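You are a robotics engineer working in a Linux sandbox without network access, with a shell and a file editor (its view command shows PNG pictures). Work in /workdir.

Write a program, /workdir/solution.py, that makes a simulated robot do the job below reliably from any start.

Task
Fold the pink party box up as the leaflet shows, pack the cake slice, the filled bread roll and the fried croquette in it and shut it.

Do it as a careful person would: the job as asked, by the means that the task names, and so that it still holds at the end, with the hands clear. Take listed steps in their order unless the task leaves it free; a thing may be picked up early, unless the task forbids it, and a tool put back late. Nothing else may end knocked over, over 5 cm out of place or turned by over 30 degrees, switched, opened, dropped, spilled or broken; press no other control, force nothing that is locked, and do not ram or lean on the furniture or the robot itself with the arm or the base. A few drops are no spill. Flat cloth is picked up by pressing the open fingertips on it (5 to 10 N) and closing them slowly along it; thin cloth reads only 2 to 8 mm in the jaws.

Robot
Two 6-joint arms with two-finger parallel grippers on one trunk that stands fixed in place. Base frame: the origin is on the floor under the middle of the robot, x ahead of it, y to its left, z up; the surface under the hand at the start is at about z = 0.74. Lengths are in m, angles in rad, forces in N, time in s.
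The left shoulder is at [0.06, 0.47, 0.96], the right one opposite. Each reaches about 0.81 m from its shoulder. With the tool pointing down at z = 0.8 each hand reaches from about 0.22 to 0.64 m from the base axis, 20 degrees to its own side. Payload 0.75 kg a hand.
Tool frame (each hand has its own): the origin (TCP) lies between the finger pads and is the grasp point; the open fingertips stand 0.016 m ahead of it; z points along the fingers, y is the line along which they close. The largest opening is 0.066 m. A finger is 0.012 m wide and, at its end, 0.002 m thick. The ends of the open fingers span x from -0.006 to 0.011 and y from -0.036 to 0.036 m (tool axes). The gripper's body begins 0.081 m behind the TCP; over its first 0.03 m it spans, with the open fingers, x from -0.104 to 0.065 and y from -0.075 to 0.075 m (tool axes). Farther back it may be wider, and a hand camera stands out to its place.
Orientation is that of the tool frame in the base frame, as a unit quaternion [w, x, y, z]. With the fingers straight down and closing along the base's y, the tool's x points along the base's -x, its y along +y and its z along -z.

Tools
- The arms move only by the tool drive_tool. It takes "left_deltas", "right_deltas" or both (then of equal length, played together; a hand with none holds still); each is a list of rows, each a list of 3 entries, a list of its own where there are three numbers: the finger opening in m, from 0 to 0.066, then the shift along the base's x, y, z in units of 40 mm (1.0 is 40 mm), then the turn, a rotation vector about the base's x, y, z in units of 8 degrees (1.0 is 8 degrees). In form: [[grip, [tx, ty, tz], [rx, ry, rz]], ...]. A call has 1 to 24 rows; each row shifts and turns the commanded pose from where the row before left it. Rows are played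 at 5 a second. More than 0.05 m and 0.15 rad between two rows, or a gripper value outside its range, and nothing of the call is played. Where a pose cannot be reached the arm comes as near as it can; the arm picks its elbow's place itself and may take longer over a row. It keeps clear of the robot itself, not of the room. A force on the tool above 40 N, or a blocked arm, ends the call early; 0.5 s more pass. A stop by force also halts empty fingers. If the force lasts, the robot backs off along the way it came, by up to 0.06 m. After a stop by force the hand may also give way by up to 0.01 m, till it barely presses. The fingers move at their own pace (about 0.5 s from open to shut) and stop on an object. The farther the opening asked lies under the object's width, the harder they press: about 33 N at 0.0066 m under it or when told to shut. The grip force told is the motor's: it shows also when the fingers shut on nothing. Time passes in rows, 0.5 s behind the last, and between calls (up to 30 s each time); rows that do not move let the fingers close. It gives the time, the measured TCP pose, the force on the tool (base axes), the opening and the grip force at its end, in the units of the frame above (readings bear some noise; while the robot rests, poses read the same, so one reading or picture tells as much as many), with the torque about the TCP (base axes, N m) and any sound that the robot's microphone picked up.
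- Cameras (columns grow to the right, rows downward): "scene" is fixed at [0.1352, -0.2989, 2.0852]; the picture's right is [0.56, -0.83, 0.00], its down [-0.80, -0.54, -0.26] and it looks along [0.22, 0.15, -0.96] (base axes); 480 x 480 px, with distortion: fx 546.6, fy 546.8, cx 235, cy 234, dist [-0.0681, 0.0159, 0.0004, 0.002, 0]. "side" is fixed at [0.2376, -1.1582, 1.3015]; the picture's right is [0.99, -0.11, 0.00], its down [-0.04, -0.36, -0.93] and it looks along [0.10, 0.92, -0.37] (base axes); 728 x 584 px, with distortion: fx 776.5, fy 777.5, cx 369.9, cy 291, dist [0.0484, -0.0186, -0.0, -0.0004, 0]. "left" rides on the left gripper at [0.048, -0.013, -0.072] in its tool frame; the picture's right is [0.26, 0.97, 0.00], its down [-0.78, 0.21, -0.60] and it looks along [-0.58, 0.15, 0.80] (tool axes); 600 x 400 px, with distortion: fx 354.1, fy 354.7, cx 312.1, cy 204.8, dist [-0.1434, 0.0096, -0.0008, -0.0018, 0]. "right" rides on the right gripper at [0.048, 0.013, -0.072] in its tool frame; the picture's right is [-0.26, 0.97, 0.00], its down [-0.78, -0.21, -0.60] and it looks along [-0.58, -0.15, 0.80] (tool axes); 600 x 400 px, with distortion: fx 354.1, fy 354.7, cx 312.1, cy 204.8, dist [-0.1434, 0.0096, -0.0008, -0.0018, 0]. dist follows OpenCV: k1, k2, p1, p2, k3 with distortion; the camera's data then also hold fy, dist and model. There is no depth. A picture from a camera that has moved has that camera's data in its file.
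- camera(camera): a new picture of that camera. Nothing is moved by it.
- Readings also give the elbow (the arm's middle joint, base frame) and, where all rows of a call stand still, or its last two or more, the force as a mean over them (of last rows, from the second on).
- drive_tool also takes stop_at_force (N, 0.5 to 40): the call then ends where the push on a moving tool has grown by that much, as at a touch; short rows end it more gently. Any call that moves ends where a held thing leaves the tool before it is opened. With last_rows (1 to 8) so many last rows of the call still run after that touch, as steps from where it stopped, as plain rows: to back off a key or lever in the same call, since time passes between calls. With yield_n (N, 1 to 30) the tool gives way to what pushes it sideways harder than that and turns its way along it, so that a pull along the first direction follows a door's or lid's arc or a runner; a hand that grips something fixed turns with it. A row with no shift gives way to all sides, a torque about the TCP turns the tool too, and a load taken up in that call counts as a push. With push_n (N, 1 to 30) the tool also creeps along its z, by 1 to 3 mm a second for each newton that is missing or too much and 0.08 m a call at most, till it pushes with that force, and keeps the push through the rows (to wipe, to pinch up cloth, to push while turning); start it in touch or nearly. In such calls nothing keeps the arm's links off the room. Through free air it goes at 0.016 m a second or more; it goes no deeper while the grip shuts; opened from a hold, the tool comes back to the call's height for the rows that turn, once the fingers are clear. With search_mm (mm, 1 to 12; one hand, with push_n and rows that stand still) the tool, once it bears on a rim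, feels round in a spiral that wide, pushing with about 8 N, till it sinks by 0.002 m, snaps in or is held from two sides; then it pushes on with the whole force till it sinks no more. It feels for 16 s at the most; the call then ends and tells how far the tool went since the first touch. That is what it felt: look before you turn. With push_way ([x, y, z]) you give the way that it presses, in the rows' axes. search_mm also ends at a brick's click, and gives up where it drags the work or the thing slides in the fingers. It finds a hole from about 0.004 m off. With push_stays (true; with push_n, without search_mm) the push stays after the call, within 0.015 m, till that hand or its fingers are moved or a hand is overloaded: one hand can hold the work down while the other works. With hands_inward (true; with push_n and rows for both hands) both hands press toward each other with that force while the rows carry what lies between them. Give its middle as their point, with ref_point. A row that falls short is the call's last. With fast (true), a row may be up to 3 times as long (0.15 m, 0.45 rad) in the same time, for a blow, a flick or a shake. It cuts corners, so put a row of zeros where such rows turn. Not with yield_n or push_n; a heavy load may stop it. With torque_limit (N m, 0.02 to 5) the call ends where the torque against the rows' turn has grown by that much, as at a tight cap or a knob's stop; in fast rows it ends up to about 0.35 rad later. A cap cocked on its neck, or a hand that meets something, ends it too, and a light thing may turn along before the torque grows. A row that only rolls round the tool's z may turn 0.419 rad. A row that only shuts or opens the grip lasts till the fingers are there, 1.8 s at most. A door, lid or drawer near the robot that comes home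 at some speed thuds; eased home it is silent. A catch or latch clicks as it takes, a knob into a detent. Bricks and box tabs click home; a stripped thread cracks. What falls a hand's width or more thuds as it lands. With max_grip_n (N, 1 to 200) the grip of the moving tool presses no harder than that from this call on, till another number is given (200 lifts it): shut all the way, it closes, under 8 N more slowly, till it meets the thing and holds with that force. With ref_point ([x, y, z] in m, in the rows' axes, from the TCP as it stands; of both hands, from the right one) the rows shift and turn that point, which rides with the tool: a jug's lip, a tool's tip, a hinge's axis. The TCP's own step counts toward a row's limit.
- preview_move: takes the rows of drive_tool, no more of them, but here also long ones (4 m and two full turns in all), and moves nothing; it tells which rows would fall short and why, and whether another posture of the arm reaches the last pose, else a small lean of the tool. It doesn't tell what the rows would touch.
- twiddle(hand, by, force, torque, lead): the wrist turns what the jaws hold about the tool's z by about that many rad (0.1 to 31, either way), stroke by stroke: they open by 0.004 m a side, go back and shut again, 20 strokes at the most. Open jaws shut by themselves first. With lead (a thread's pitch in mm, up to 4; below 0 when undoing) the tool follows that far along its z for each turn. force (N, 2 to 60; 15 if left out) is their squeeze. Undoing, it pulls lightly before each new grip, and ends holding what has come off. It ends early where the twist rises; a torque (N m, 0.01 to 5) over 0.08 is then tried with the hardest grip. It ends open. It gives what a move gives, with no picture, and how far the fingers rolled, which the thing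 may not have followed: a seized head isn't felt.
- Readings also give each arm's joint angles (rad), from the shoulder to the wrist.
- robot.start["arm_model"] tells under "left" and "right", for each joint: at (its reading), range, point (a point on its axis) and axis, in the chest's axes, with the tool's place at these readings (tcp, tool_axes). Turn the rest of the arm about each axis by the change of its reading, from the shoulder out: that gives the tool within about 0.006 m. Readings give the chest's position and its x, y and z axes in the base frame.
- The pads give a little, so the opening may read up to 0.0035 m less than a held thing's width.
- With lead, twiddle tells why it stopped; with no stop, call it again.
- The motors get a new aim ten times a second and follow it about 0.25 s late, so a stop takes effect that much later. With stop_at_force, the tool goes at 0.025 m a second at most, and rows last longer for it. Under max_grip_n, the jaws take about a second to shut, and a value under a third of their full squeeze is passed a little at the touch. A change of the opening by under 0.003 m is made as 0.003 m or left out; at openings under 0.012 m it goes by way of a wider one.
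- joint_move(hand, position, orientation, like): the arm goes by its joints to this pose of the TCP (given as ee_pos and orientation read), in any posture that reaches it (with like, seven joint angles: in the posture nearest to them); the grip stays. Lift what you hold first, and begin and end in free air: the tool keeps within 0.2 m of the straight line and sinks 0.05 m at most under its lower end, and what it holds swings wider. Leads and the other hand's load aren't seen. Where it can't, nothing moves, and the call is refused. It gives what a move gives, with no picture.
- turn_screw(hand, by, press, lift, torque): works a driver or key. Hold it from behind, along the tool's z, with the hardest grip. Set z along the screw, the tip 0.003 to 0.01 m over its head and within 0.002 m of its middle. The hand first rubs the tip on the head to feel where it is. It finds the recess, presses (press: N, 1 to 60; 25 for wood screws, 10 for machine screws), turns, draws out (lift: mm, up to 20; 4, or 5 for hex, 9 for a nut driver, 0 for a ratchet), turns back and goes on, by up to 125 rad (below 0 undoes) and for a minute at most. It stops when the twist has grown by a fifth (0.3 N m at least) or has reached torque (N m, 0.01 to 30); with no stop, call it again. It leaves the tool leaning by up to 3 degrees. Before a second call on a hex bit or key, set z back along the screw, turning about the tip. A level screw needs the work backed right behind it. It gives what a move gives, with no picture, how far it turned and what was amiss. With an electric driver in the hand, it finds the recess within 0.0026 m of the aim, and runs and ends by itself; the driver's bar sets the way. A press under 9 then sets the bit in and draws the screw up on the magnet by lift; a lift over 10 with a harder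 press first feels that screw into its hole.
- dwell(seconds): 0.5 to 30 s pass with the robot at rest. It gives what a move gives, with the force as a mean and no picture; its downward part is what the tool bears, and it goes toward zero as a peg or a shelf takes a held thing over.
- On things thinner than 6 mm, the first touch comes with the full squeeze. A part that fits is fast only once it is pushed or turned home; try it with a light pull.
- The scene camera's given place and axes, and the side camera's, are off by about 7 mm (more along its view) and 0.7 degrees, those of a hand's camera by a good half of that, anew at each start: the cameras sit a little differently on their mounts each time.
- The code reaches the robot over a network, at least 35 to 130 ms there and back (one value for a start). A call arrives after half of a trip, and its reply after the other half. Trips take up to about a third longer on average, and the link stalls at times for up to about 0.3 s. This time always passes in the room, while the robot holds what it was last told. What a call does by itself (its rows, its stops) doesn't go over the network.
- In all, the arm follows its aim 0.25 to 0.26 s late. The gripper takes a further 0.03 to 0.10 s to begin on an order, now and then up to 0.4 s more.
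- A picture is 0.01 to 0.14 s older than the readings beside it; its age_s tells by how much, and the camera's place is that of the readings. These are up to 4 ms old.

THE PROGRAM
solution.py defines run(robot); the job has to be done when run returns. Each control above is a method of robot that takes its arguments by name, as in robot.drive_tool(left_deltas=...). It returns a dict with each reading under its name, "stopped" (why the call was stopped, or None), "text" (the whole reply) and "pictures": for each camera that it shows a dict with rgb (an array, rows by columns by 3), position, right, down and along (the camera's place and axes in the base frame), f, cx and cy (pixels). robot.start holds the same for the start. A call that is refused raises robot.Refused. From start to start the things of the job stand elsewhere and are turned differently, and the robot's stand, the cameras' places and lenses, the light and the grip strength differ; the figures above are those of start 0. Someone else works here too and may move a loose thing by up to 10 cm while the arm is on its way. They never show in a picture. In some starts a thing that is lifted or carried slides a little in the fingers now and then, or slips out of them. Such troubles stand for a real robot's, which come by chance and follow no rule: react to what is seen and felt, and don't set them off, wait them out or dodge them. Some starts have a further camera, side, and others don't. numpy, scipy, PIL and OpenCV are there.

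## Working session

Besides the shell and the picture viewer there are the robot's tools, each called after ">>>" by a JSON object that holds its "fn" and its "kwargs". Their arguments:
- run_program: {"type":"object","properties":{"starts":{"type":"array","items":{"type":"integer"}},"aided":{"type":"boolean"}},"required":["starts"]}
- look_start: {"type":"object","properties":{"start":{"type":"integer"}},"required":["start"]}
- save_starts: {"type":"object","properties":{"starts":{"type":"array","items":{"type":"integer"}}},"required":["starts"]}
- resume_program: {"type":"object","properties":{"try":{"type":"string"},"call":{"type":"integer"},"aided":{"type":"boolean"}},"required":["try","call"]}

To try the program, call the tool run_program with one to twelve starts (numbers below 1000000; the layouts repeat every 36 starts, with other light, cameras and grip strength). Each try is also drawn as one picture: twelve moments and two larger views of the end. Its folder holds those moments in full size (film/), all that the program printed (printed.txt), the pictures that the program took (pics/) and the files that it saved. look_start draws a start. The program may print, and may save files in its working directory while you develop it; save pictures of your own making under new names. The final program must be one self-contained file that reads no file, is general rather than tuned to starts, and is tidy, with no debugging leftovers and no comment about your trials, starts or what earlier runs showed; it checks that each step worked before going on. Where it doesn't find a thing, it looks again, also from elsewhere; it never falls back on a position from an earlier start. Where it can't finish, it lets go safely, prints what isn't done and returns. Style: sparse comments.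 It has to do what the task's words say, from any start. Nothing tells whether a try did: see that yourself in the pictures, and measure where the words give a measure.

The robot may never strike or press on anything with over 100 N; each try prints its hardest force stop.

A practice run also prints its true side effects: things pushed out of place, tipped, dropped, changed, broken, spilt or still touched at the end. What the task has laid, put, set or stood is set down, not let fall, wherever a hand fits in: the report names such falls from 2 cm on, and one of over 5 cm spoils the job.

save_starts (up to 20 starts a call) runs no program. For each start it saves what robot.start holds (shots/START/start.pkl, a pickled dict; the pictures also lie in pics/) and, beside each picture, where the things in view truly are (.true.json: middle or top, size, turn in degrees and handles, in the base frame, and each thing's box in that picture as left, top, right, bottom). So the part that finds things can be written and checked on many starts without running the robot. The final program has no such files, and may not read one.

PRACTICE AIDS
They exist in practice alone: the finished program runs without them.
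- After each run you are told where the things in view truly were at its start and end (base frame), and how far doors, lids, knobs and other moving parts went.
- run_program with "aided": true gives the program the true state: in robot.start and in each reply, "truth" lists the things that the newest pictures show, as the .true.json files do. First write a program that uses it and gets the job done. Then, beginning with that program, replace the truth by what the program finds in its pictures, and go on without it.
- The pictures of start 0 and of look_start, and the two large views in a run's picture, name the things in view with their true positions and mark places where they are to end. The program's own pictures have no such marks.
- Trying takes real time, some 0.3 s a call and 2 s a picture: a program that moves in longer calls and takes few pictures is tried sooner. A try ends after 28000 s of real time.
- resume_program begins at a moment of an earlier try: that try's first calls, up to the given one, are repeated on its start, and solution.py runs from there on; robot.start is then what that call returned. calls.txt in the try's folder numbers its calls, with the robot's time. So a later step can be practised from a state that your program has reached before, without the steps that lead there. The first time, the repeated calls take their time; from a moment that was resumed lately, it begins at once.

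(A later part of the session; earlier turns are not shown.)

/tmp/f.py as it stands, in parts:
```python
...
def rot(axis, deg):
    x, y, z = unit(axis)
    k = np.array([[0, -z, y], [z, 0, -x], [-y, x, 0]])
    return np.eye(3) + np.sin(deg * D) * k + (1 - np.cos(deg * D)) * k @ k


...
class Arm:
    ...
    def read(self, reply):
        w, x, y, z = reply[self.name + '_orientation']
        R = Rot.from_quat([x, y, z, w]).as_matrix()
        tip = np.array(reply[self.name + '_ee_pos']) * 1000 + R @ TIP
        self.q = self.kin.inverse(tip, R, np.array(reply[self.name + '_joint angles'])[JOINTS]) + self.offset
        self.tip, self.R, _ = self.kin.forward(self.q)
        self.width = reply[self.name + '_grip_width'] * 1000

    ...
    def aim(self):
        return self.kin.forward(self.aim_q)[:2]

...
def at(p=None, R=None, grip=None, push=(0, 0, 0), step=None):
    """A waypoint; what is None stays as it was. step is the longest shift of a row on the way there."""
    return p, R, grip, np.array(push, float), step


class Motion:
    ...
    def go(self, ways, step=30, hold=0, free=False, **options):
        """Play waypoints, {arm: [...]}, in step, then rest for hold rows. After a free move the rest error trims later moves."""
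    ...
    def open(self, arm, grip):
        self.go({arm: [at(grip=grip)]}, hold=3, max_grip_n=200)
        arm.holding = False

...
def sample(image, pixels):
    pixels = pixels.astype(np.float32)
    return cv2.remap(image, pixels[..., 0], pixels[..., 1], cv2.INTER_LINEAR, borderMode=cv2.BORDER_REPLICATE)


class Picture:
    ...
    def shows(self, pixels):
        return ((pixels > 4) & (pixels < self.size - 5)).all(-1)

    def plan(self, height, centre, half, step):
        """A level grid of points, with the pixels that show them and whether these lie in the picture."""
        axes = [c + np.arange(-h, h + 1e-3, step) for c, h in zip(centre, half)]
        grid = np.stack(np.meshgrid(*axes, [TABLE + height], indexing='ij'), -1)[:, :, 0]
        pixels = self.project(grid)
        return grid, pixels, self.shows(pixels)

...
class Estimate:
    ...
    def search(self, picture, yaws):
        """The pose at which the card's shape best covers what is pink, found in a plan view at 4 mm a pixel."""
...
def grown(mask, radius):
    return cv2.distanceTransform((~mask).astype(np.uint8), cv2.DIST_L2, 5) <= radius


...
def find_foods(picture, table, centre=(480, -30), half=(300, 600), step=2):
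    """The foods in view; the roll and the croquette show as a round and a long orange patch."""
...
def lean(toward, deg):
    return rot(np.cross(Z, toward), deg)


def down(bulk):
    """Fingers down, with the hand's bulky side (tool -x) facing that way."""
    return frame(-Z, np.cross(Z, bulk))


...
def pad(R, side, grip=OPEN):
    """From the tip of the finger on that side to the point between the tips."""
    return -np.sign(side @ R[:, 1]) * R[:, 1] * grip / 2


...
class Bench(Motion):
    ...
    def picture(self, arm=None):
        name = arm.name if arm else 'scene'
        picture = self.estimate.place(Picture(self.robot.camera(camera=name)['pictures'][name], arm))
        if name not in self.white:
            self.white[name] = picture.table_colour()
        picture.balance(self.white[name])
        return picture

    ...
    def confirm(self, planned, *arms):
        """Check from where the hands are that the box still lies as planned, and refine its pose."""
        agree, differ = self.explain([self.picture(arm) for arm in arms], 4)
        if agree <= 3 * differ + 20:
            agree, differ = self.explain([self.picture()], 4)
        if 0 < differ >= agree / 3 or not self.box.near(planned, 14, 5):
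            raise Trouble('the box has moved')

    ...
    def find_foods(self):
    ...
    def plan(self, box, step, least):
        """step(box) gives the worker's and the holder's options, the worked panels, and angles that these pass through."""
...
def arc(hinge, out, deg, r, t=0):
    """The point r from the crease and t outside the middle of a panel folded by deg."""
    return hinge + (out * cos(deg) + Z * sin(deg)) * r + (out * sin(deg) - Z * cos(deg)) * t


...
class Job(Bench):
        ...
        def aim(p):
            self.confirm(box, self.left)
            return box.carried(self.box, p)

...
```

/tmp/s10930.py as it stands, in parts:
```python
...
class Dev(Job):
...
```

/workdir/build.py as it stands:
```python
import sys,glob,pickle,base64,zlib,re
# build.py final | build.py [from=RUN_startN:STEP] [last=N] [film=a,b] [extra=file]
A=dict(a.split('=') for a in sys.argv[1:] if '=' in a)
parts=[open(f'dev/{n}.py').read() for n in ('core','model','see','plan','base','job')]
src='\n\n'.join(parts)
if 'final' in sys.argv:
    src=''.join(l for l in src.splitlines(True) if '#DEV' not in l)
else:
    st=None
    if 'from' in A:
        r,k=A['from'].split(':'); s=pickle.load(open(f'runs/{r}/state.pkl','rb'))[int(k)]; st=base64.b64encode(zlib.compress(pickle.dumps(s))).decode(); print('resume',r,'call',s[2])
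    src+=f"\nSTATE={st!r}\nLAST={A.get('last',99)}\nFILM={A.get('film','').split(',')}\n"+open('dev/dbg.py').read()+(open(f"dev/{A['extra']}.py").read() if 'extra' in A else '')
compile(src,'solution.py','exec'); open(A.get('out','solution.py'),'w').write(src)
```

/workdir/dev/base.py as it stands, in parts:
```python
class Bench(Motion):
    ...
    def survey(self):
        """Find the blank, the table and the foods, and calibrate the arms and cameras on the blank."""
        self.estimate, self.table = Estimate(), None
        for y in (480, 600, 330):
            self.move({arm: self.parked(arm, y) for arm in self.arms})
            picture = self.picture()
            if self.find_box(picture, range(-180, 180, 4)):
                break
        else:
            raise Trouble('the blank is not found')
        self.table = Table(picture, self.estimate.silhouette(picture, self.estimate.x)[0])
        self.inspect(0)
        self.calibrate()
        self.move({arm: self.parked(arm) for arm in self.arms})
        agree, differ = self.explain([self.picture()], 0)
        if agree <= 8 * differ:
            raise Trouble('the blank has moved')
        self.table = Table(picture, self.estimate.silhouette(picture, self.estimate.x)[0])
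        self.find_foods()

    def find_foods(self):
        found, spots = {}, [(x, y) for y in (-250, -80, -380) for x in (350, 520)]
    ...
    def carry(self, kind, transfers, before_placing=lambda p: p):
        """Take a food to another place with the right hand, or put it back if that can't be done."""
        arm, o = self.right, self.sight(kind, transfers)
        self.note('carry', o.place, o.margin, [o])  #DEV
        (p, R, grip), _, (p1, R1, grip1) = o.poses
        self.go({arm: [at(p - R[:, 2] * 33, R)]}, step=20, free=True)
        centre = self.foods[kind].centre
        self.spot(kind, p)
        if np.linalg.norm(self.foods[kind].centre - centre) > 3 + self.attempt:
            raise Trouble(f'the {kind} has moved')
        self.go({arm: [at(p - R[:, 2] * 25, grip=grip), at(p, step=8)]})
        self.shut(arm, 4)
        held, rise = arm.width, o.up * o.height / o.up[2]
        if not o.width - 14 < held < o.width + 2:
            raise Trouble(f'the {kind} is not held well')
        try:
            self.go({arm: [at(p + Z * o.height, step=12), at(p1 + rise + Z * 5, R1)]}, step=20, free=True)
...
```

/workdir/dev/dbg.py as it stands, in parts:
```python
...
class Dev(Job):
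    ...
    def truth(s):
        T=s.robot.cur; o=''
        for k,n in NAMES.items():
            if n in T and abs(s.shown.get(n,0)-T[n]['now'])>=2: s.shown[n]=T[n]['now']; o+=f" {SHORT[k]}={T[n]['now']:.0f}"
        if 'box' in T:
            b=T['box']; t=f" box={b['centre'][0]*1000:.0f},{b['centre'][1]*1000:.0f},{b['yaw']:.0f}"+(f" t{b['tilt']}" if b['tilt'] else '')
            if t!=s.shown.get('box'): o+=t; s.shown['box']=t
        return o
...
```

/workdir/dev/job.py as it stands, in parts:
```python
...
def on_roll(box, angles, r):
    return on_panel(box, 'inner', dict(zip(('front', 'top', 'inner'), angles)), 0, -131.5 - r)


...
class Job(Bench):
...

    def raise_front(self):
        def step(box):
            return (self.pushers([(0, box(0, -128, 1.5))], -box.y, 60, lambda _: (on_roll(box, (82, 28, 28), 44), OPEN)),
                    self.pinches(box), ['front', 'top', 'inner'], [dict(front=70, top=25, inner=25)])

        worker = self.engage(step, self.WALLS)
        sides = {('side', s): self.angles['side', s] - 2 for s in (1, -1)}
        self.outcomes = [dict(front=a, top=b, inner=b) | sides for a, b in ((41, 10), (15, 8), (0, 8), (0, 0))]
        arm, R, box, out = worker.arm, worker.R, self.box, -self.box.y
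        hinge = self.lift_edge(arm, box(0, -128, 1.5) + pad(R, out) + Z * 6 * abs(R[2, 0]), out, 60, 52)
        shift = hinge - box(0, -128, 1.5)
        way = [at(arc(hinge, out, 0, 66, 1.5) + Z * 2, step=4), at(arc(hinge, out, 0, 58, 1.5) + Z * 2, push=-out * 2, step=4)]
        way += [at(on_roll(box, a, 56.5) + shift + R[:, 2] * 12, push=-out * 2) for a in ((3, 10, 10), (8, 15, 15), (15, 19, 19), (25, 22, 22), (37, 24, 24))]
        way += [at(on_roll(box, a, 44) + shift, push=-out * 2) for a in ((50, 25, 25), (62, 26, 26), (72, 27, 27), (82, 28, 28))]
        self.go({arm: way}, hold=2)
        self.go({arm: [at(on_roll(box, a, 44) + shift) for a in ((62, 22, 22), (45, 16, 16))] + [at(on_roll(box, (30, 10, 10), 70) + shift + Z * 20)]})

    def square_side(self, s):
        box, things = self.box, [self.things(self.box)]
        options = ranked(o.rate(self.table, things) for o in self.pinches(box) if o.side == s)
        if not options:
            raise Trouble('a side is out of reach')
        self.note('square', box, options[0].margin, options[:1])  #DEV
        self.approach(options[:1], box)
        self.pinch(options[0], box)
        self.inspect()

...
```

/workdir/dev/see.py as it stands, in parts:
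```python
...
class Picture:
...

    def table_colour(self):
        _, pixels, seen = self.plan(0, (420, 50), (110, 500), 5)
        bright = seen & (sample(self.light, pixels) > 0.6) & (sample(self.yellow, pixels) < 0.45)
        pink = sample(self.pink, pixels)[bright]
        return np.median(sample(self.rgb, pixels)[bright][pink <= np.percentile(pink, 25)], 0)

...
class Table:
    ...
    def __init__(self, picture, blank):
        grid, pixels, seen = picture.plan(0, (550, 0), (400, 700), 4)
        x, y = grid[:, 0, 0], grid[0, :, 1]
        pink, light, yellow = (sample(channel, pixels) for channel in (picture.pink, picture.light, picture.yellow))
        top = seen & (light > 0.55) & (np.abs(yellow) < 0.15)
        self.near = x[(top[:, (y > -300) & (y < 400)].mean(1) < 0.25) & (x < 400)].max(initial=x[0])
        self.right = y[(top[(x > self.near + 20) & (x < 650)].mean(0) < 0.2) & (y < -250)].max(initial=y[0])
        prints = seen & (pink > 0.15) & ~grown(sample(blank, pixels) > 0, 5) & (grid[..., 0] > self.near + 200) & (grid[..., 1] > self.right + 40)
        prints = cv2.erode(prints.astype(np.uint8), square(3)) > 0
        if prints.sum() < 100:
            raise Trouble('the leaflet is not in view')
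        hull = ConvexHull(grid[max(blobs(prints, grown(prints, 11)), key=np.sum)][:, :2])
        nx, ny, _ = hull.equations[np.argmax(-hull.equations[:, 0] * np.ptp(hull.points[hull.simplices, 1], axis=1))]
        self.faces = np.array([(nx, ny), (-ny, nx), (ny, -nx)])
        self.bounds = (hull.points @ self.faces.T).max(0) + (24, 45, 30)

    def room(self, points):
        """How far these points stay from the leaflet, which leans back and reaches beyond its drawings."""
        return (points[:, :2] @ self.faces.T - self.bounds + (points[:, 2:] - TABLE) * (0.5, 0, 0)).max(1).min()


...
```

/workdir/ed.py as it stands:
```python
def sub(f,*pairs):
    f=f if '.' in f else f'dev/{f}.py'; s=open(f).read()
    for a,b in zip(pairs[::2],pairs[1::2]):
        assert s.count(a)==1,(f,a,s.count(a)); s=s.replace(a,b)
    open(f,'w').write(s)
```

```bash
cd /workdir; python3 - <<'E'
from ed import sub
sub('see','''    def table_colour(self):''','''    def bare(self, pixels):
        return self.shows(pixels) & (sample(self.light, pixels) > 0.55) & (np.abs(sample(self.yellow, pixels)) < 0.15)

    def table_colour(self):''',
'''        x, y = grid[:, 0, 0], grid[0, :, 1]
        pink, light, yellow = (sample(channel, pixels) for channel in (picture.pink, picture.light, picture.yellow))
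        top = seen & (light > 0.55) & (np.abs(yellow) < 0.15)
''','''        x, y, top = grid[:, 0, 0], grid[0, :, 1], picture.bare(pixels)
''','''        prints = seen & (pink > 0.15) & ~grown(sample(blank, pixels) > 0, 5) & (grid[..., 0] > self.near + 200) & (grid[..., 1] > self.right + 40)
''','''        prints = seen & (sample(picture.pink, pixels) > 0.15) & ~grown(sample(blank, pixels) > 0, 5)
        prints &= (grid[..., 0] > self.near + 200) & (grid[..., 1] > self.right + 40)
''','''    def room(self, points):''','''    def widen(self, picture):
        """Follow the top to the right in a further picture, since it may run out of the scene camera's view."""
        grid, pixels, _ = picture.plan(0, (480, self.right - 80), (160, 80), 4)
        top = picture.bare(pixels) & (np.abs(sample(picture.pink, pixels)) < 0.15)
        self.right = grid[0, top.mean(0) < 0.2, 1].max(initial=self.right - 160)

    def room(self, points):''')
sub('base','''[0])
        self.find_foods()
''','''[0])
        self.table.widen(self.picture(self.right))
        self.find_foods()
''','> 3 + self.attempt:','> 4 + self.attempt:')
E
grep -h "^close" runs/077*/log.txt | sed 's/^close \(....\).*shift/\1/' | tr '\n' ' ' | tr -s ' '; echo; awk '/=== step 8/,/=== step 9/' runs/077_start23/log.txt | grep "plan\|lift_edge\|raise_front\|inspect" | cut -c1-150
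```

```text
cake [0.8 1. ] z [0. 0.] croq [0.1 0.9] z [0. 0.] brea [ 0.9 -0.2] z [0. 0.] croq [-0.9 -0. ] z [ 0. -0.] brea [-0.1 -0.1] z [0. 0.] cake [ 0.6 -0.4] z [0.2 0. ] croq [-0.2 0.6] z [-0. -0.5] cake [ 0.4 -0.3] z [ 0.5 -0. ] croq [ 0.3 -0.1] z [-0. 0.] brea [0.3 0.2] z [-0. -0.] cake [ 0.1 -0.1] z [0. 0.] brea [-0.1 0. ] z [0.2 0. ] cake [-0.3 0.3] z [0. 0.] croq [0.2 0.1] z [-0. -0.] croq [-0.5 -0.9] z [0. 0.] brea [0.2 0. ] z [-0. -0.] cake [-2.2 -0.5] z [ 0. -0.] brea [0.1 0.4] z [0. 0.] croq [-0.1 0.7] z [ 0.2 -0.1] croq [-0.7 0. ] z [-0. -0.] brea [ 0.5 -0.3] z [-0. 0.] cake [ 0.2 -0.3] z [-0. -0.] cake [-0.2 -0.2] z [ 0. -0.] brea [ 0.4 -0.4] z [0.4 0. ] croq [-0.5 -0.1] z [ 0. -0.] croq [-0.3 -0. ] z [-0. 0.] brea [ 0.8 -0.4] z [ 0. -0.] cake [ 3.4 -1. ] z [0.2 0. ] cake [ 1.8 -0.9] z [0.2 0. ] 
#248 inspect 672/3 at 418,21,3 err [ 5.9 -4.9 -0.4] |
plan [418.  21.   3.] m=8 r:13(j7) c=1 z=[0.2 0.2] b=[-0.9  0.3] 0 l:10(things) c=4 z=[ 0.  -0.6] b=[-0.   0.8] 0
  #257 lift_edge r:e=[1 2 2] F=[ 1 -8 -3] g=66 | box=412,28,4
  #258 lift_edge r:e=[-11  21   9] F=[ 1 -1 -4] g=66 | box=413,27,4
  #259 lift_edge r:e=[1 0 1] F=[0 2 2] g=66 | box=413,27,3
  #260 raise_front r:e=[-5  5  4] F=[-6 -9  0] g=66 | box=413,26,3
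  #261 raise_front r:e=[1 0 2] F=[ 6  6 -1] g=66 |
#268 inspect 619/54 696/2 699/2 707/0 at 418,21,3 err [ 5.5 -5.1 -0.1] fw~2(0) wt~-1(-0) iw~-2(-0) |
plan [418.  21.   3.] m=10 r:11(reach) c=9 z=[0.3 0.2] b=[-0.9  0.4] 0 l:10(things) c=4 z=[ 0.  -0.6] b=[-0.   0.8] 0
  #277 lift_edge r:e=[3 3 2] F=[  3 -10  -4] g=66 | box=414,29,5
  #278 lift_edge r:e=[-14  27   9] F=[ 1  0 -3] g=66 | box=416,28,4
  #279 lift_edge r:e=[ 1 -1  1] F=[0 1 3] g=66 |
  #280 raise_front r:e=[-4  5  3] F=[-5 -8  0] g=66 |
  #281 raise_front r:e=[ 3 -2  0] F=[ 6  6 -2] g=66 | box=416,27,4
#288 inspect 617/55 693/3 693/3 704/3 at 422,22,3 err [ 5.7 -4.9 -0.6] fw~2(0) wt~-2(-0) iw~-2(0) |
plan [422.  22.   3.] m=8 r:8(reach) c=1 z=[0.3 0.2] b=[-0.9  0.4] 0 l:10(things) c=4 z=[ 0.  -0.6] b=[-0.   0.8] 0
  #297 lift_edge r:e=[1 1 0] F=[ 0 -6 -1] g=66 | box=419,29,5
  #298 lift_edge r:e=[-11  20   5] F=[ 0 -1 -4] g=66 |
  #299 lift_edge r:e=[0 0 0] F=[0 1 2] g=66 | box=420,29,4
  #300 raise_front r:e=[-6  6  2] F=[-6 -8  1] g=66 | box=420,28,4
  #301 raise_front r:e=[ 2 -1  0] F=[ 5  6 -2] g=66 |
#308 inspect 622/36 694/1 694/2 696/2 at 425,23,4 err [ 5.5 -5.  -0.2] fw~1(0) wt~-1(-0) iw~-0(-0) |
plan [425.  23.   4.] m=8 r:9(reach) c=1 z=[0.2 0.2] b=[-0.9  0.3] 0 l:10(things) c=4 z=[ 0.  -0.6] b=[-0.1  0.8] 0
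  #317 lift_edge r:e=[1 1 0] F=[ 3 -7 -2] g=66 | box=421,29,5
  #318 lift_edge r:e=[-1 11 10] F=[ 1 -1 -4] g=66 | wt=8 box=420,30,6
  #319 lift_edge r:e=[ 1 -1  0] F=[0 2 2] g=66 | box=421,29,5
  #320 raise_front r:e=[-1  1  3] F=[ -6 -10   0] g=66 | fw=90 wt=23 iw=9 lfe=90 rfe=94 box=422,31,6
  #321 raise_front r:e=[ 1 -1  0] F=[ 6  5 -2] g=66 | fw=44 wt=12 iw=3 lfe=87 rfe=86 box=423,29,5
#328 inspect 689/2 585/96 586/95 588/96 at 428,24,4 err [ 5.  -5.  -0.6] fw~44(44) wt~8(12) iw~8(3) |
```

```bash
cd /workdir; cat > le2.py <<'E'
import re,glob,sys,numpy as np,collections
R=collections.defaultdict(list)
for pat in sys.argv[1:]:
  for f in sorted(glob.glob(f'runs/{pat}_start*/log.txt')):
    if '073_start9' in f: continue
    L=open(f).read().split('\n')
    for i,l in enumerate(L):
        if l.startswith('==='): step=int(l.split()[2])
        if l.startswith('plan'): plan=l
        if 'lift_edge' in l and 'lift_edge' not in L[i-1]:
            v=lambda s,k:[float(x) for x in re.search(k+r'=\[(.*?)\]',s).group(1).split()]
            ang=[int(x) for x in re.findall(r'(?:s|w|wt|lf)=(\d+)',L[i+1])]
            R[step].append((max(ang,default=0),v(l,'e'),v(l,'F'),v(plan,'z'),float(plan.split('[')[1].split()[0]),f.split('/')[1]))
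for s,r in sorted(R.items()):
    print(s,len(r),'lifted',np.percentile([x[0] for x in r],[10,25,50,75]),'e',np.mean([x[1] for x in r],0).round(1),'F',np.mean([x[2] for x in r],0).round(1),'z',np.mean([x[3] for x in r],0).round(2))
for x in sorted(R[8]): print(x[0],*[int(a) for a in x[1]],'|',*[int(a) for a in x[2]],'|',*x[3],int(x[4]),x[5][1:3]+x[5][9:],end=' ;  ')
E
python3 le2.py 072 073 075 077
```

```text
2 25 lifted [ 7.4  9.  10.  11. ] e [2.6 0.6 0.6] F [8.8 2.8 7.8] z [-0.07 -0.42]
3 26 lifted [ 5.5   9.   10.   12.75] e [-0.1 -1.1  0. ] F [-10.1  -2.2  -1. ] z [0.09 0.31]
8 38 lifted [ 0.    0.   11.5  30.75] e [1.8 2.  2. ] F [ 1.9 -8.9 -2.7] z [0.25 0.21]
10 23 lifted [12.  12.5 15.  38.5] e [ 2.2  0.4 -0.2] F [8.2 2.3 8. ] z [-0.04 -0.53]
11 23 lifted [13.  17.5 19.  42. ] e [ 0.3 -0.3  0.3] F [-10.5  -3.5  -0.6] z [0.05 0.49]
12 25 lifted [ 6.4  7.   9.  50. ] e [0.8 0.5 0.7] F [-2.  11.2 -1.2] z [-0.14 -0.19]
0 -10 22 5 | -1 0 -2 | 0.2 0.2 419 7325 ;  0 0 1 0 | 2 -9 -4 | 0.3 0.2 428 7721 ;  0 1 1 0 | 0 -6 -1 | 0.3 0.2 422 7723 ;  0 1 1 0 | 3 -9 -4 | 0.3 0.2 430 7721 ;  0 1 2 2 | 1 -8 -3 | 0.2 0.2 418 7723 ;  0 1 3 2 | -1 -10 -2 | 0.2 0.2 420 7510 ;  0 2 0 2 | 3 -9 -2 | 0.3 0.2 381 735 ;  0 2 0 3 | 1 -10 -2 | 0.2 0.2 419 7726 ;  0 2 2 1 | 3 -5 -2 | 0.2 0.2 420 7514 ;  0 3 2 3 | 1 -10 -3 | 0.2 0.2 421 758 ;  0 3 3 2 | 3 -10 -4 | 0.3 0.2 418 7723 ;  0 4 1 2 | 2 -8 -3 | 0.2 0.2 421 723 ;  0 4 1 4 | 2 -10 -2 | 0.2 0.2 420 7515 ;  0 4 2 2 | 0 -9 -2 | 0.3 0.2 418 7335 ;  8 0 3 0 | 3 -7 -4 | 0.2 0.2 420 736 ;  8 1 1 0 | 3 -7 -2 | 0.2 0.2 425 7723 ;  8 2 0 3 | 1 -11 -2 | 0.3 0.2 419 7726 ;  8 3 1 2 | 4 -12 -3 | 0.3 0.2 420 7510 ;  10 1 1 2 | 3 -9 -3 | 0.3 0.2 425 7514 ;  13 0 2 0 | 2 -9 -2 | 0.2 0.2 417 7724 ;  14 2 0 1 | 2 -11 -3 | 0.2 0.2 418 7213 ;  21 5 3 3 |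 2 -11 -4 | 0.2 0.3 426 723 ;  22 0 2 0 | 3 -5 -2 | 0.3 0.2 432 7721 ;  24 3 2 2 | 2 -7 -3 | 0.2 0.2 426 7329 ;  28 1 1 1 | 1 -10 -3 | 0.3 0.2 398 7516 ;  30 3 1 4 | 1 -9 -2 | 0.2 0.2 419 759 ;  30 4 1 3 | 1 -10 -2 | 0.2 0.2 415 7728 ;  30 4 3 4 | -2 -11 -2 | 0.2 0.2 422 7327 ;  31 3 0 3 | 4 -8 -4 | 0.3 0.2 398 7511 ;  32 3 0 2 | 3 -10 -3 | 0.3 0.2 379 7334 ;  34 2 1 3 | 0 -10 0 | 0.2 0.3 421 725 ;  36 1 2 1 | 4 -8 -5 | 0.3 0.2 423 7325 ;  36 1 3 3 | 3 -9 -4 | 0.3 0.2 383 735 ;  39 2 2 1 | 4 -9 -4 | 0.3 0.2 422 7335 ;  40 3 2 4 | 2 -12 -2 | 0.3 0.2 427 758 ;  41 5 2 4 | 2 -13 -1 | 0.3 0.2 427 7515 ;  91 1 2 1 | 2 -7 -3 | 0.2 0.2 422 7512 ;  91 2 1 1 | 2 -9 -3 | 0.2 0.2 418 727 ;  
```

```bash
cd /workdir; cat > dev/e15.py <<'E'
def trial(s,arm,tilt,tip_in,skew,force,downf,slow,x=0):
    box=s.box; out=-box.y; along=np.cross(Z,out)
    R=rot(Z,skew)@lean(along,tilt)@lean(out,tip_in)@down(along*BULK)
    hinge=box(x,-128,1.5)+pad(R,out)+Z*6*abs(R[2,0]); length=60; edge=arc(hinge,out,0,length,1.5)
    G=lambda w,**k:Job.go(s,{arm:w},**k)
    G([at(edge+out*10+Z*15,R)],free=True)
    G([at(edge+out*10+Z*3,step=5),at(edge+out*10,push=-Z*downf,step=3),at(edge,push=-Z*downf-out*3,step=4),at(push=-Z*downf-out*force)])
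    e0=arm.tip-edge; b0=np.array(s.robot.T['box']['centre'][:2])*1000
    G([at(push=-Z*k-out*force) for k in (downf/2,0)]+[at(arc(hinge,out,a,length,1.5),push=-out*force) for a in ((2,6,12) if not slow else (1,2,4,6,9,12))])
    e=arm.tip-arc(hinge,out,12,length,1.5); T=s.robot.T; A=lambda:[round(T[n]['now']) for n in('front wall','wall top','inner wall')]
    a1=A()
    G([at(arm.tip),at(edge+out*14+Z*8,step=8),at(edge+out*10+Z*15)]); a2=A()
    if sum(a2)>1:
        G([at(edge+Z*30),at(edge-out*18+Z*25),at(edge-out*18,push=-Z*10,step=6)],hold=5); G([at(),at(edge-out*18+Z*20)])
    print('T',tilt,tip_in,skew,force,downf,slow,x,'e0',e0.round().astype(int),'e',e.round().astype(int),a1,a2,A(),b0.round().astype(int))
def lift_edge(s,arm,hinge,out,length,top):
    global BULK
    R=arm.aim()[1]; BULK=np.sign(-R[:,0]@np.cross(Z,out))
    for v in VARIANTS:
        try: trial(s,arm,*v)
        except Trouble as t: print('T',v,t); Job.go(s,{arm:[at(arm.tip+Z*20)]},free=True)
        s.confirm(s.box,arm)
    raise SystemExit
Dev.lift_edge=lift_edge
VARIANTS=[(20,17,20,10,2.5,0),(20,17,20,10,6,0),(20,17,20,10,2.5,1),(20,17,20,15,2.5,0),(20,17,8,10,2.5,0),(20,17,35,10,2.5,0),(20,27,20,10,2.5,0),(20,8,20,10,2.5,0),(30,17,20,10,2.5,0),(10,17,20,10,2.5,0),(20,17,20,10,2.5,0),(20,17,20,10,6,0),(20,17,20,15,6,0),(20,27,30,13,5,0)]
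E
python3 build.py from=077_start23:8 extra=e15
```

```text
resume 077_start23 call 236
```

>>> {"fn": "resume_program", "kwargs": {"try": "077_start23", "call": 236, "aided": true}}

```text
start 23: the program ran to its end; ended at 791 s after 106 calls; force stops 0; side effects: cajita left side is still touched; picture: runs/078_start23/film.png
truly, at the start (base frame, m): pink party box middle [0.364, 0.012, 0.741], turned -17.0 degrees; cake slice middle [0.566, -0.082, 0.754], turned -5.0 degrees; pink party box inside top [0.364, 0.014, 0.743], turned -17.0 degrees; filled bread roll middle [0.422, -0.28, 0.754], turned 118.0 degrees; fried croquette middle [0.276, -0.225, 0.75], turned 85.0 degrees; pink party box inner wall middle [0.318, -0.141, 0.741], turned to -0.0 degrees (shut 90.0, open 0.0); pink party box wall top middle [0.327, -0.11, 0.741], turned to -0.0 degrees (shut 90.0, open 0.0); pink party box right front ear middle [0.443, -0.108, 0.741], turned to -0.0 degrees (shut 90.0, open 0.0); pink party box front wall middle [0.336, -0.079, 0.741], turned to -0.0 degrees (shut 90.0, open 0.0); pink party box left side middle [0.257, 0.044, 0.741], turned to -0.0 degrees (shut 90.0, open 0.0); pink party box left back ear middle [0.284, 0.133, 0.741], turned to 0.0 degrees (shut 90.0, open 0.0); pink party box left front ear middle [0.231, -0.045, 0.741], turned to -0.0 degrees (shut 90.0, open 0.0); pink party box back wall middle [0.391, 0.104, 0.741], turned to -0.0 degrees (shut 90.0, open 0.0); pink party box right side middle [0.47, -0.019, 0.741], turned to -0.0 degrees (shut 90.0, open 0.0); pink party box left lid wing middle [0.323, 0.222, 0.741], turned to 0.0 degrees (shut 90.0, open 0.0); pink party box lid middle [0.417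, 0.191, 0.741], turned to -0.0 degrees (shut 90.0, open 0.0)
truly, at the end (base frame, m): pink party box middle [0.415, 0.031, 0.742], turned 4.0 degrees; cake slice middle [0.519, -0.27, 0.754], turned -45.0 degrees; pink party box inside top [0.415, 0.032, 0.743], turned 4.0 degrees; filled bread roll middle [0.422, -0.28, 0.754], turned 118.0 degrees; fried croquette middle [0.276, -0.276, 0.75], turned 0.0 degrees; pink party box left side middle [0.334, 0.025, 0.771], turned to 89.9 degrees (shut 90.0, open 0.0); pink party box inner wall middle [0.426, -0.129, 0.742], turned to 0.6 degrees (shut 90.0, open 0.0); pink party box left back ear middle [0.359, 0.088, 0.771], turned to 94.1 degrees (shut 90.0, open 0.0); pink party box wall top middle [0.424, -0.097, 0.742], turned to 0.4 degrees (shut 90.0, open 0.0); pink party box left front ear middle [0.367, -0.037, 0.771], turned to 87.1 degrees (shut 90.0, open 0.0); pink party box front wall middle [0.421, -0.065, 0.742], turned to 0.0 degrees (shut 90.0, open 0.0); pink party box back wall middle [0.409, 0.126, 0.742], turned to 0.0 degrees (shut 90.0, open 0.0); pink party box right front ear middle [0.479, -0.031, 0.776], turned to 85.4 degrees (shut 90.0, open 0.0); pink party box right back ear middle [0.47, 0.095, 0.776], turned to 95.4 degrees (shut 90.0, open 0.0); pink party box right side middle [0.503, 0.036, 0.77], turned to 77.4 degrees (shut 90.0, open 0.0); pink party box left lid wing middle [0.305, 0.213, 0.742], turned to 0.0 degrees (shut 90.0, open 0.0)
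truly, parts that move: pink party box inner wall turns from 90 (shut) to 0 (open) degrees: -0 at the start, -0 to 7.1 on the way, 0.6 at the end; pink party box wall top turns from 90 (shut) to 0 (open) degrees: -0 at the start, -0.1 to 7.3 on the way, 0.4 at the end; pink party box right front ear turns from 90 (shut) to 0 (open) degrees: -0 at the start, -77 to 153.9 on the way, 85.4 at the end; pink party box front wall turns from 90 (shut) to 0 (open) degrees: -0 at the start, -0 to 4.6 on the way, 0 at the end; pink party box left side turns from 90 (shut) to 0 (open) degrees: -0 at the start, -0 to 161 on the way, 89.9 at the end; pink party box left back ear turns from 90 (shut) to 0 (open) degrees: 0 at the start, -77.9 to 168.1 on the way, 94.1 at the end; pink party box left front ear turns from 90 (shut) to 0 (open) degrees: -0 at the start, -78 to 156.4 on the way, 87.1 at the end; pink party box back wall turns from 90 (shut) to 0 (open) degrees: -0 at the start, -0.2 to 0.2 on the way, 0 at the end
 cpu 37
```

```bash
cd /workdir; grep "^T \|^plan\|trying\|Error" $(ls -d runs/* | tail -1)/log.txt | cut -c1-170
```

```text
plan [418.  22.   2.] m=8 r:13(j7) c=1 z=[0.2 0.2] b=[-0.9  0.3] 0 l:10(things) c=4 z=[ 0.  -0.6] b=[-0.   0.8] 0
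T 20 17 20 10 2.5 0 0 e0 [1 2 0] e [2 3 1] [3, 4, 4] [0, 1, 1] [0, 0, 0] [411  29]
T 20 17 20 10 6 0 0 e0 [1 2 0] e [2 3 3] [4, 4, 4] [0, 1, 1] [0, 0, 0] [412  30]
T 20 17 20 10 2.5 1 0 e0 [1 3 1] e [-16  27   6] [0, 1, 1] [0, 1, 1] [0, 0, 0] [413  30]
T 20 17 20 15 2.5 0 0 e0 [-21  36   8] e [-20  37  12] [0, 0, 0] [0, 0, 0] [0, 0, 0] [414  29]
T 20 17 8 10 2.5 0 0 e0 [-14  24   5] e [-14  26   7] [0, 0, 0] [0, 0, 0] [0, 0, 0] [414  29]
T 20 17 35 10 2.5 0 0 e0 [-13  23   6] e [-13  23   6] [0, 0, 0] [0, 0, 0] [0, 0, 0] [414  29]
T 20 27 20 10 2.5 0 0 e0 [-13  23   5] e [-12  25   8] [0, 0, 0] [0, 0, 0] [0, 0, 0] [414  29]
T 20 8 20 10 2.5 0 0 e0 [1 1 1] e [2 2 3] [4, 4, 4] [0, 1, 1] [0, 0, 0] [414  30]
T 30 17 20 10 2.5 0 0 e0 [1 3 3] e [1 3 1] [3, 4, 4] [0, 1, 1] [0, 0, 0] [414  32]
T 10 17 20 10 2.5 0 0 e0 [0 3 2] e [1 4 2] [4, 4, 3] [0, 1, 1] [0, 0, 0] [414  31]
T 20 17 20 10 2.5 0 0 e0 [-1  2 -1] e [0 2 1] [3, 4, 4] [0, 1, 1] [0, 0, 0] [414  31]
T 20 17 20 10 6 0 0 e0 [ 0  2 -2] e [3 4 4] [5, 4, 4] [0, 1, 1] [0, 0, 0] [414  31]
T 20 17 20 15 6 0 0 e0 [1 3 0] e [3 5 6] [2, 7, 7] [0, 0, 1] [0, 0, 1] [413  32]
T 20 27 30 13 5 0 0 e0 [-3  4 -2] e [0 6 3] [4, 6, 6] [0, 0, 1] [0, 0, 1] [414  31]
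```

```bash
cd /workdir; python3 - <<'E'
from ed import sub
s=open('dev/job.py').read()
a=s.index("        arm, R, box, out = worker.arm, worker.R, self.box, -self.box.y\n        hinge = self.lift_edge(arm, box(0, -128")
b=s.index("    def square_side")
new='''        arm, R, box, out = worker.arm, worker.R, self.box, -self.box.y
        holder = self.left if arm is self.right else self.right
        level, shift = holder.aim(), pad(R, out) + Z * 6 * abs(R[2, 0])
        self.go({arm: [at(box(0, -198, 2) + shift, step=4)], holder: [at(level[0] + Z * 11, rot(box.x, -2) @ level[1], step=4)]})
        way = [at(box(0, -184, 2) + shift, push=-out * 2, step=4)]
        way += [at(on_roll(box, a, 56.5) + shift + R[:, 2] * 12, push=-out * 2)
                for a in ((3, 10, 10), (8, 15, 15), (15, 19, 19), (25, 22, 22), (37, 24, 24))]
        way += [at(on_roll(box, a, 44) + shift, push=-out * 2) for a in ((50, 25, 25), (62, 26, 26), (72, 27, 27), (82, 28, 28))]
        self.go({arm: way, holder: [at(), at(), at(*level, step=4)]}, hold=2)
        self.go({arm: [at(on_roll(box, a, 44) + shift) for a in ((62, 22, 22), (45, 16, 16))] +
                      [at(on_roll(box, (30, 10, 10), 70) + shift + Z * 20)]})

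'''
open('dev/job.py','w').write(s[:a]+new+s[b:])
sub('job','''    def raise_front(self):
''','''    def raise_front(self):
        """The hand that holds a side lifts the box a little, so that the other gets a finger under the front."""
''')
sub('dbg','''if b['tilt'] else '')''','''if b['tilt'] else '')+(f" z{b['centre'][2]*1000-741:.0f}" if b['centre'][2]>0.7435 else '')''')
E
python3 build.py from=077_start23:8 last=10 film=raise_front
```

```text
resume 077_start23 call 236
```

>>> {"fn": "resume_program", "kwargs": {"try": "077_start23", "call": 236, "aided": true}}

```text
start 23: the program ran to its end; ended at 744 s after 75 calls; force stops 0; side effects: none; picture: runs/079_start23/film.png
truly, at the start (base frame, m): pink party box middle [0.364, 0.012, 0.741], turned -17.0 degrees; cake slice middle [0.566, -0.082, 0.754], turned -5.0 degrees; pink party box inside top [0.364, 0.014, 0.743], turned -17.0 degrees; filled bread roll middle [0.422, -0.28, 0.754], turned 118.0 degrees; fried croquette middle [0.276, -0.225, 0.75], turned 85.0 degrees; pink party box inner wall middle [0.318, -0.141, 0.741], turned to -0.0 degrees (shut 90.0, open 0.0); pink party box wall top middle [0.327, -0.11, 0.741], turned to -0.0 degrees (shut 90.0, open 0.0); pink party box right front ear middle [0.443, -0.108, 0.741], turned to -0.0 degrees (shut 90.0, open 0.0); pink party box front wall middle [0.336, -0.079, 0.741], turned to -0.0 degrees (shut 90.0, open 0.0); pink party box left side middle [0.257, 0.044, 0.741], turned to -0.0 degrees (shut 90.0, open 0.0); pink party box left back ear middle [0.284, 0.133, 0.741], turned to 0.0 degrees (shut 90.0, open 0.0); pink party box left front ear middle [0.231, -0.045, 0.741], turned to -0.0 degrees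 (shut 90.0, open 0.0); pink party box back wall middle [0.391, 0.104, 0.741], turned to -0.0 degrees (shut 90.0, open 0.0); pink party box right side middle [0.47, -0.019, 0.741], turned to -0.0 degrees (shut 90.0, open 0.0); pink party box left lid wing middle [0.323, 0.222, 0.741], turned to 0.0 degrees (shut 90.0, open 0.0); pink party box lid middle [0.417, 0.191, 0.741], turned to -0.0 degrees (shut 90.0, open 0.0)
truly, at the end (base frame, m): pink party box middle [0.411, 0.031, 0.742], turned 4.0 degrees; cake slice middle [0.519, -0.27, 0.754], turned -45.0 degrees; pink party box inside top [0.411, 0.032, 0.743], turned 4.0 degrees; filled bread roll middle [0.422, -0.28, 0.754], turned 118.0 degrees; fried croquette middle [0.276, -0.276, 0.75], turned 0.0 degrees; pink party box left lid wing middle [0.299, 0.212, 0.742], turned to 0.2 degrees (shut 90.0, open 0.0); pink party box wall top middle [0.416, -0.033, 0.8], turned to 79.9 degrees (shut 90.0, open 0.0); pink party box lid flap middle [0.391, 0.302, 0.742], turned to 0.0 degrees (shut 90.0, open 0.0); pink party box left front ear middle [0.364, -0.036, 0.77], turned to 89.6 degrees (shut 90.0, open 0.0); pink party box lid middle [0.397, 0.216, 0.742], turned to 0.0 degrees (shut 90.0, open 0.0); pink party box front wall middle [0.416, -0.036, 0.771], turned to 89.6 degrees (shut 90.0, open 0.0); pink party box inner wall middle [0.416, -0.029, 0.772], turned to 99.3 degrees (shut 90.0, open 0.0); pink party box left side middle [0.33, 0.025, 0.771], turned to 90.3 degrees (shut 90.0, open 0.0); pink party box left back ear middle [0.355, 0.088, 0.77], turned to 93.7 degrees (shut 90.0, open 0.0); pink party box right front ear middle [0.468, -0.029, 0.77], turned to 89.6 degrees (shut 90.0,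 open 0.0); pink party box back wall middle [0.404, 0.126, 0.742], turned to -0.0 degrees (shut 90.0, open 0.0)
truly, parts that move: pink party box inner wall turns from 90 (shut) to 0 (open) degrees: -0 at the start, -0 to 105.4 on the way, 99.3 at the end; pink party box wall top turns from 90 (shut) to 0 (open) degrees: -0 at the start, -0 to 96.8 on the way, 79.9 at the end; pink party box right front ear turns from 90 (shut) to 0 (open) degrees: -0 at the start, -0 to 92.5 on the way, 89.6 at the end; pink party box front wall turns from 90 (shut) to 0 (open) degrees: -0 at the start, -0 to 90.5 on the way, 89.6 at the end; pink party box left side turns from 90 (shut) to 0 (open) degrees: -0 at the start, -0 to 90.4 on the way, 90.3 at the end; pink party box left back ear turns from 90 (shut) to 0 (open) degrees: 0 at the start, 0 to 94.2 on the way, 93.7 at the end; pink party box left front ear turns from 90 (shut) to 0 (open) degrees: -0 at the start, -0 to 90.7 on the way, 89.6 at the end; pink party box back wall turns from 90 (shut) to 0 (open) degrees: -0 at the start, -0 to 0.6 on the way, -0 at the end
9 DONE at call 311 cpu 38
```

```bash
cd /workdir; grep "raise_front\|^plan\|trying\|Error\|inspect\|leaves" $(ls -d runs/* | tail -1)/log.txt | cut -c1-170
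```

```text
#248 inspect 680/1 at 419,21,3 err [ 5.6 -5.  -0.1] |
plan [419.  21.   3.] m=8 r:13(j7) c=1 z=[0.2 0.2] b=[-0.9  0.3] 0 l:10(things) c=4 z=[ 0.  -0.6] b=[-0.   0.8] 0
  #257 raise_front r:e=[ 1 -1  2] F=[1 0 2] g=66 l:e=[ 1 -1  0] F=[ 4 -5 -4] g=2 | box=412,25,3 t3 z10
  #259 raise_front r:e=[ 3 -1  4] F=[-3 -8  1] g=66 l:e=[3 1 0] F=[-5  8  3] g=2 | fw=90 wt=16 iw=13 lfe=91 rfe=92 box=414,31,6
  #261 raise_front r:e=[1 0 1] F=[ 5  6 -1] g=66 | fw=44 wt=3 iw=1 lfe=87 rfe=86 box=413,29,5
#269 inspect 700/2 669/13 587/101 587/101 at 419,23,4 err [ 5.8 -4.9 -0.9] fw~42(44) wt~4(3) iw~3(1) |
  leaves ls=90(90) rs=76(78)
#280 inspect 687/2 at 415,23,4 err [ 5.2 -5.2 -0.2] |
plan [415.  23.   4.] m=7 r:19(things) c=2 z=[0.3 0. ] b=[-0.9 -0.1] 0 l:7(things) c=4 z=[ 0.  -0.6] b=[ 0.1 -0.8] 0
#311 inspect 806/2 at 417,24,4 err [ 5.8 -6.7 -0.2] fw~87(90) wt~93(80) iw~93(99) |
```

```bash
cd /workdir && python3 build.py && wc dev/*.py solution.py && cat build.py
```

```text
   422   2883  23847 dev/base.py
    30     62   1422 dev/c1.py
   272   1654  12279 dev/core.py
   104    527   8082 dev/dbg.py
    22     41    956 dev/e1.py
    14     39    967 dev/e10.py
    12     41    690 dev/e11.py
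    14     26    663 dev/e12.py
    29     92   2282 dev/e13.py
    10     37    818 dev/e14.py
    25     69   1831 dev/e15.py
    19     35    879 dev/e2.py
    22     45   1106 dev/e3.py
    23     66   1106 dev/e4.py
    20     33    950 dev/e5.py
    17     33    808 dev/e6.py
    13     36    609 dev/e7.py
    15    118   1056 dev/e8.py
    17     74   1000 dev/e9.py
   383   3079  21965 dev/job.py
    25     61   1151 dev/kin.py
    84    529   3849 dev/model.py
   271   2539  15508 dev/ops.py
   130    743   5442 dev/plan.py
    22     68   1160 dev/probe_sync.py
   332   2417  18493 dev/see.py
     3     40    255 dev/t.py
    70    271   3760 dev/x0.py
   118    394   6178 dev/x1.py
   131    614   8245 dev/x2.py
  1741  11835  93997 solution.py
  4410  28501 241354 total
import sys,glob,pickle,base64,zlib,re
# build.py final | build.py [from=RUN_startN:STEP] [last=N] [film=a,b] [extra=file]
A=dict(a.split('=') for a in sys.argv[1:] if '=' in a)
parts=[open(f'dev/{n}.py').read() for n in ('core','model','see','plan','base','job')]
src='\n\n'.join(parts)
if 'final' in sys.argv:
    src=''.join(l for l in src.splitlines(True) if '#DEV' not in l)
else:
    st=None
    if 'from' in A:
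        r,k=A['from'].split(':'); s=pickle.load(open(f'runs/{r}/state.pkl','rb'))[int(k)]; st=base64.b64encode(zlib.compress(pickle.dumps(s))).decode(); print('resume',r,'call',s[2])
    src+=f"\nSTATE={st!r}\nLAST={A.get('last',99)}\nFILM={A.get('film','').split(',')}\n"+open('dev/dbg.py').read()+(open(f"dev/{A['extra']}.py").read() if 'extra' in A else '')
compile(src,'solution.py','exec'); open(A.get('out','solution.py'),'w').write(src)
```

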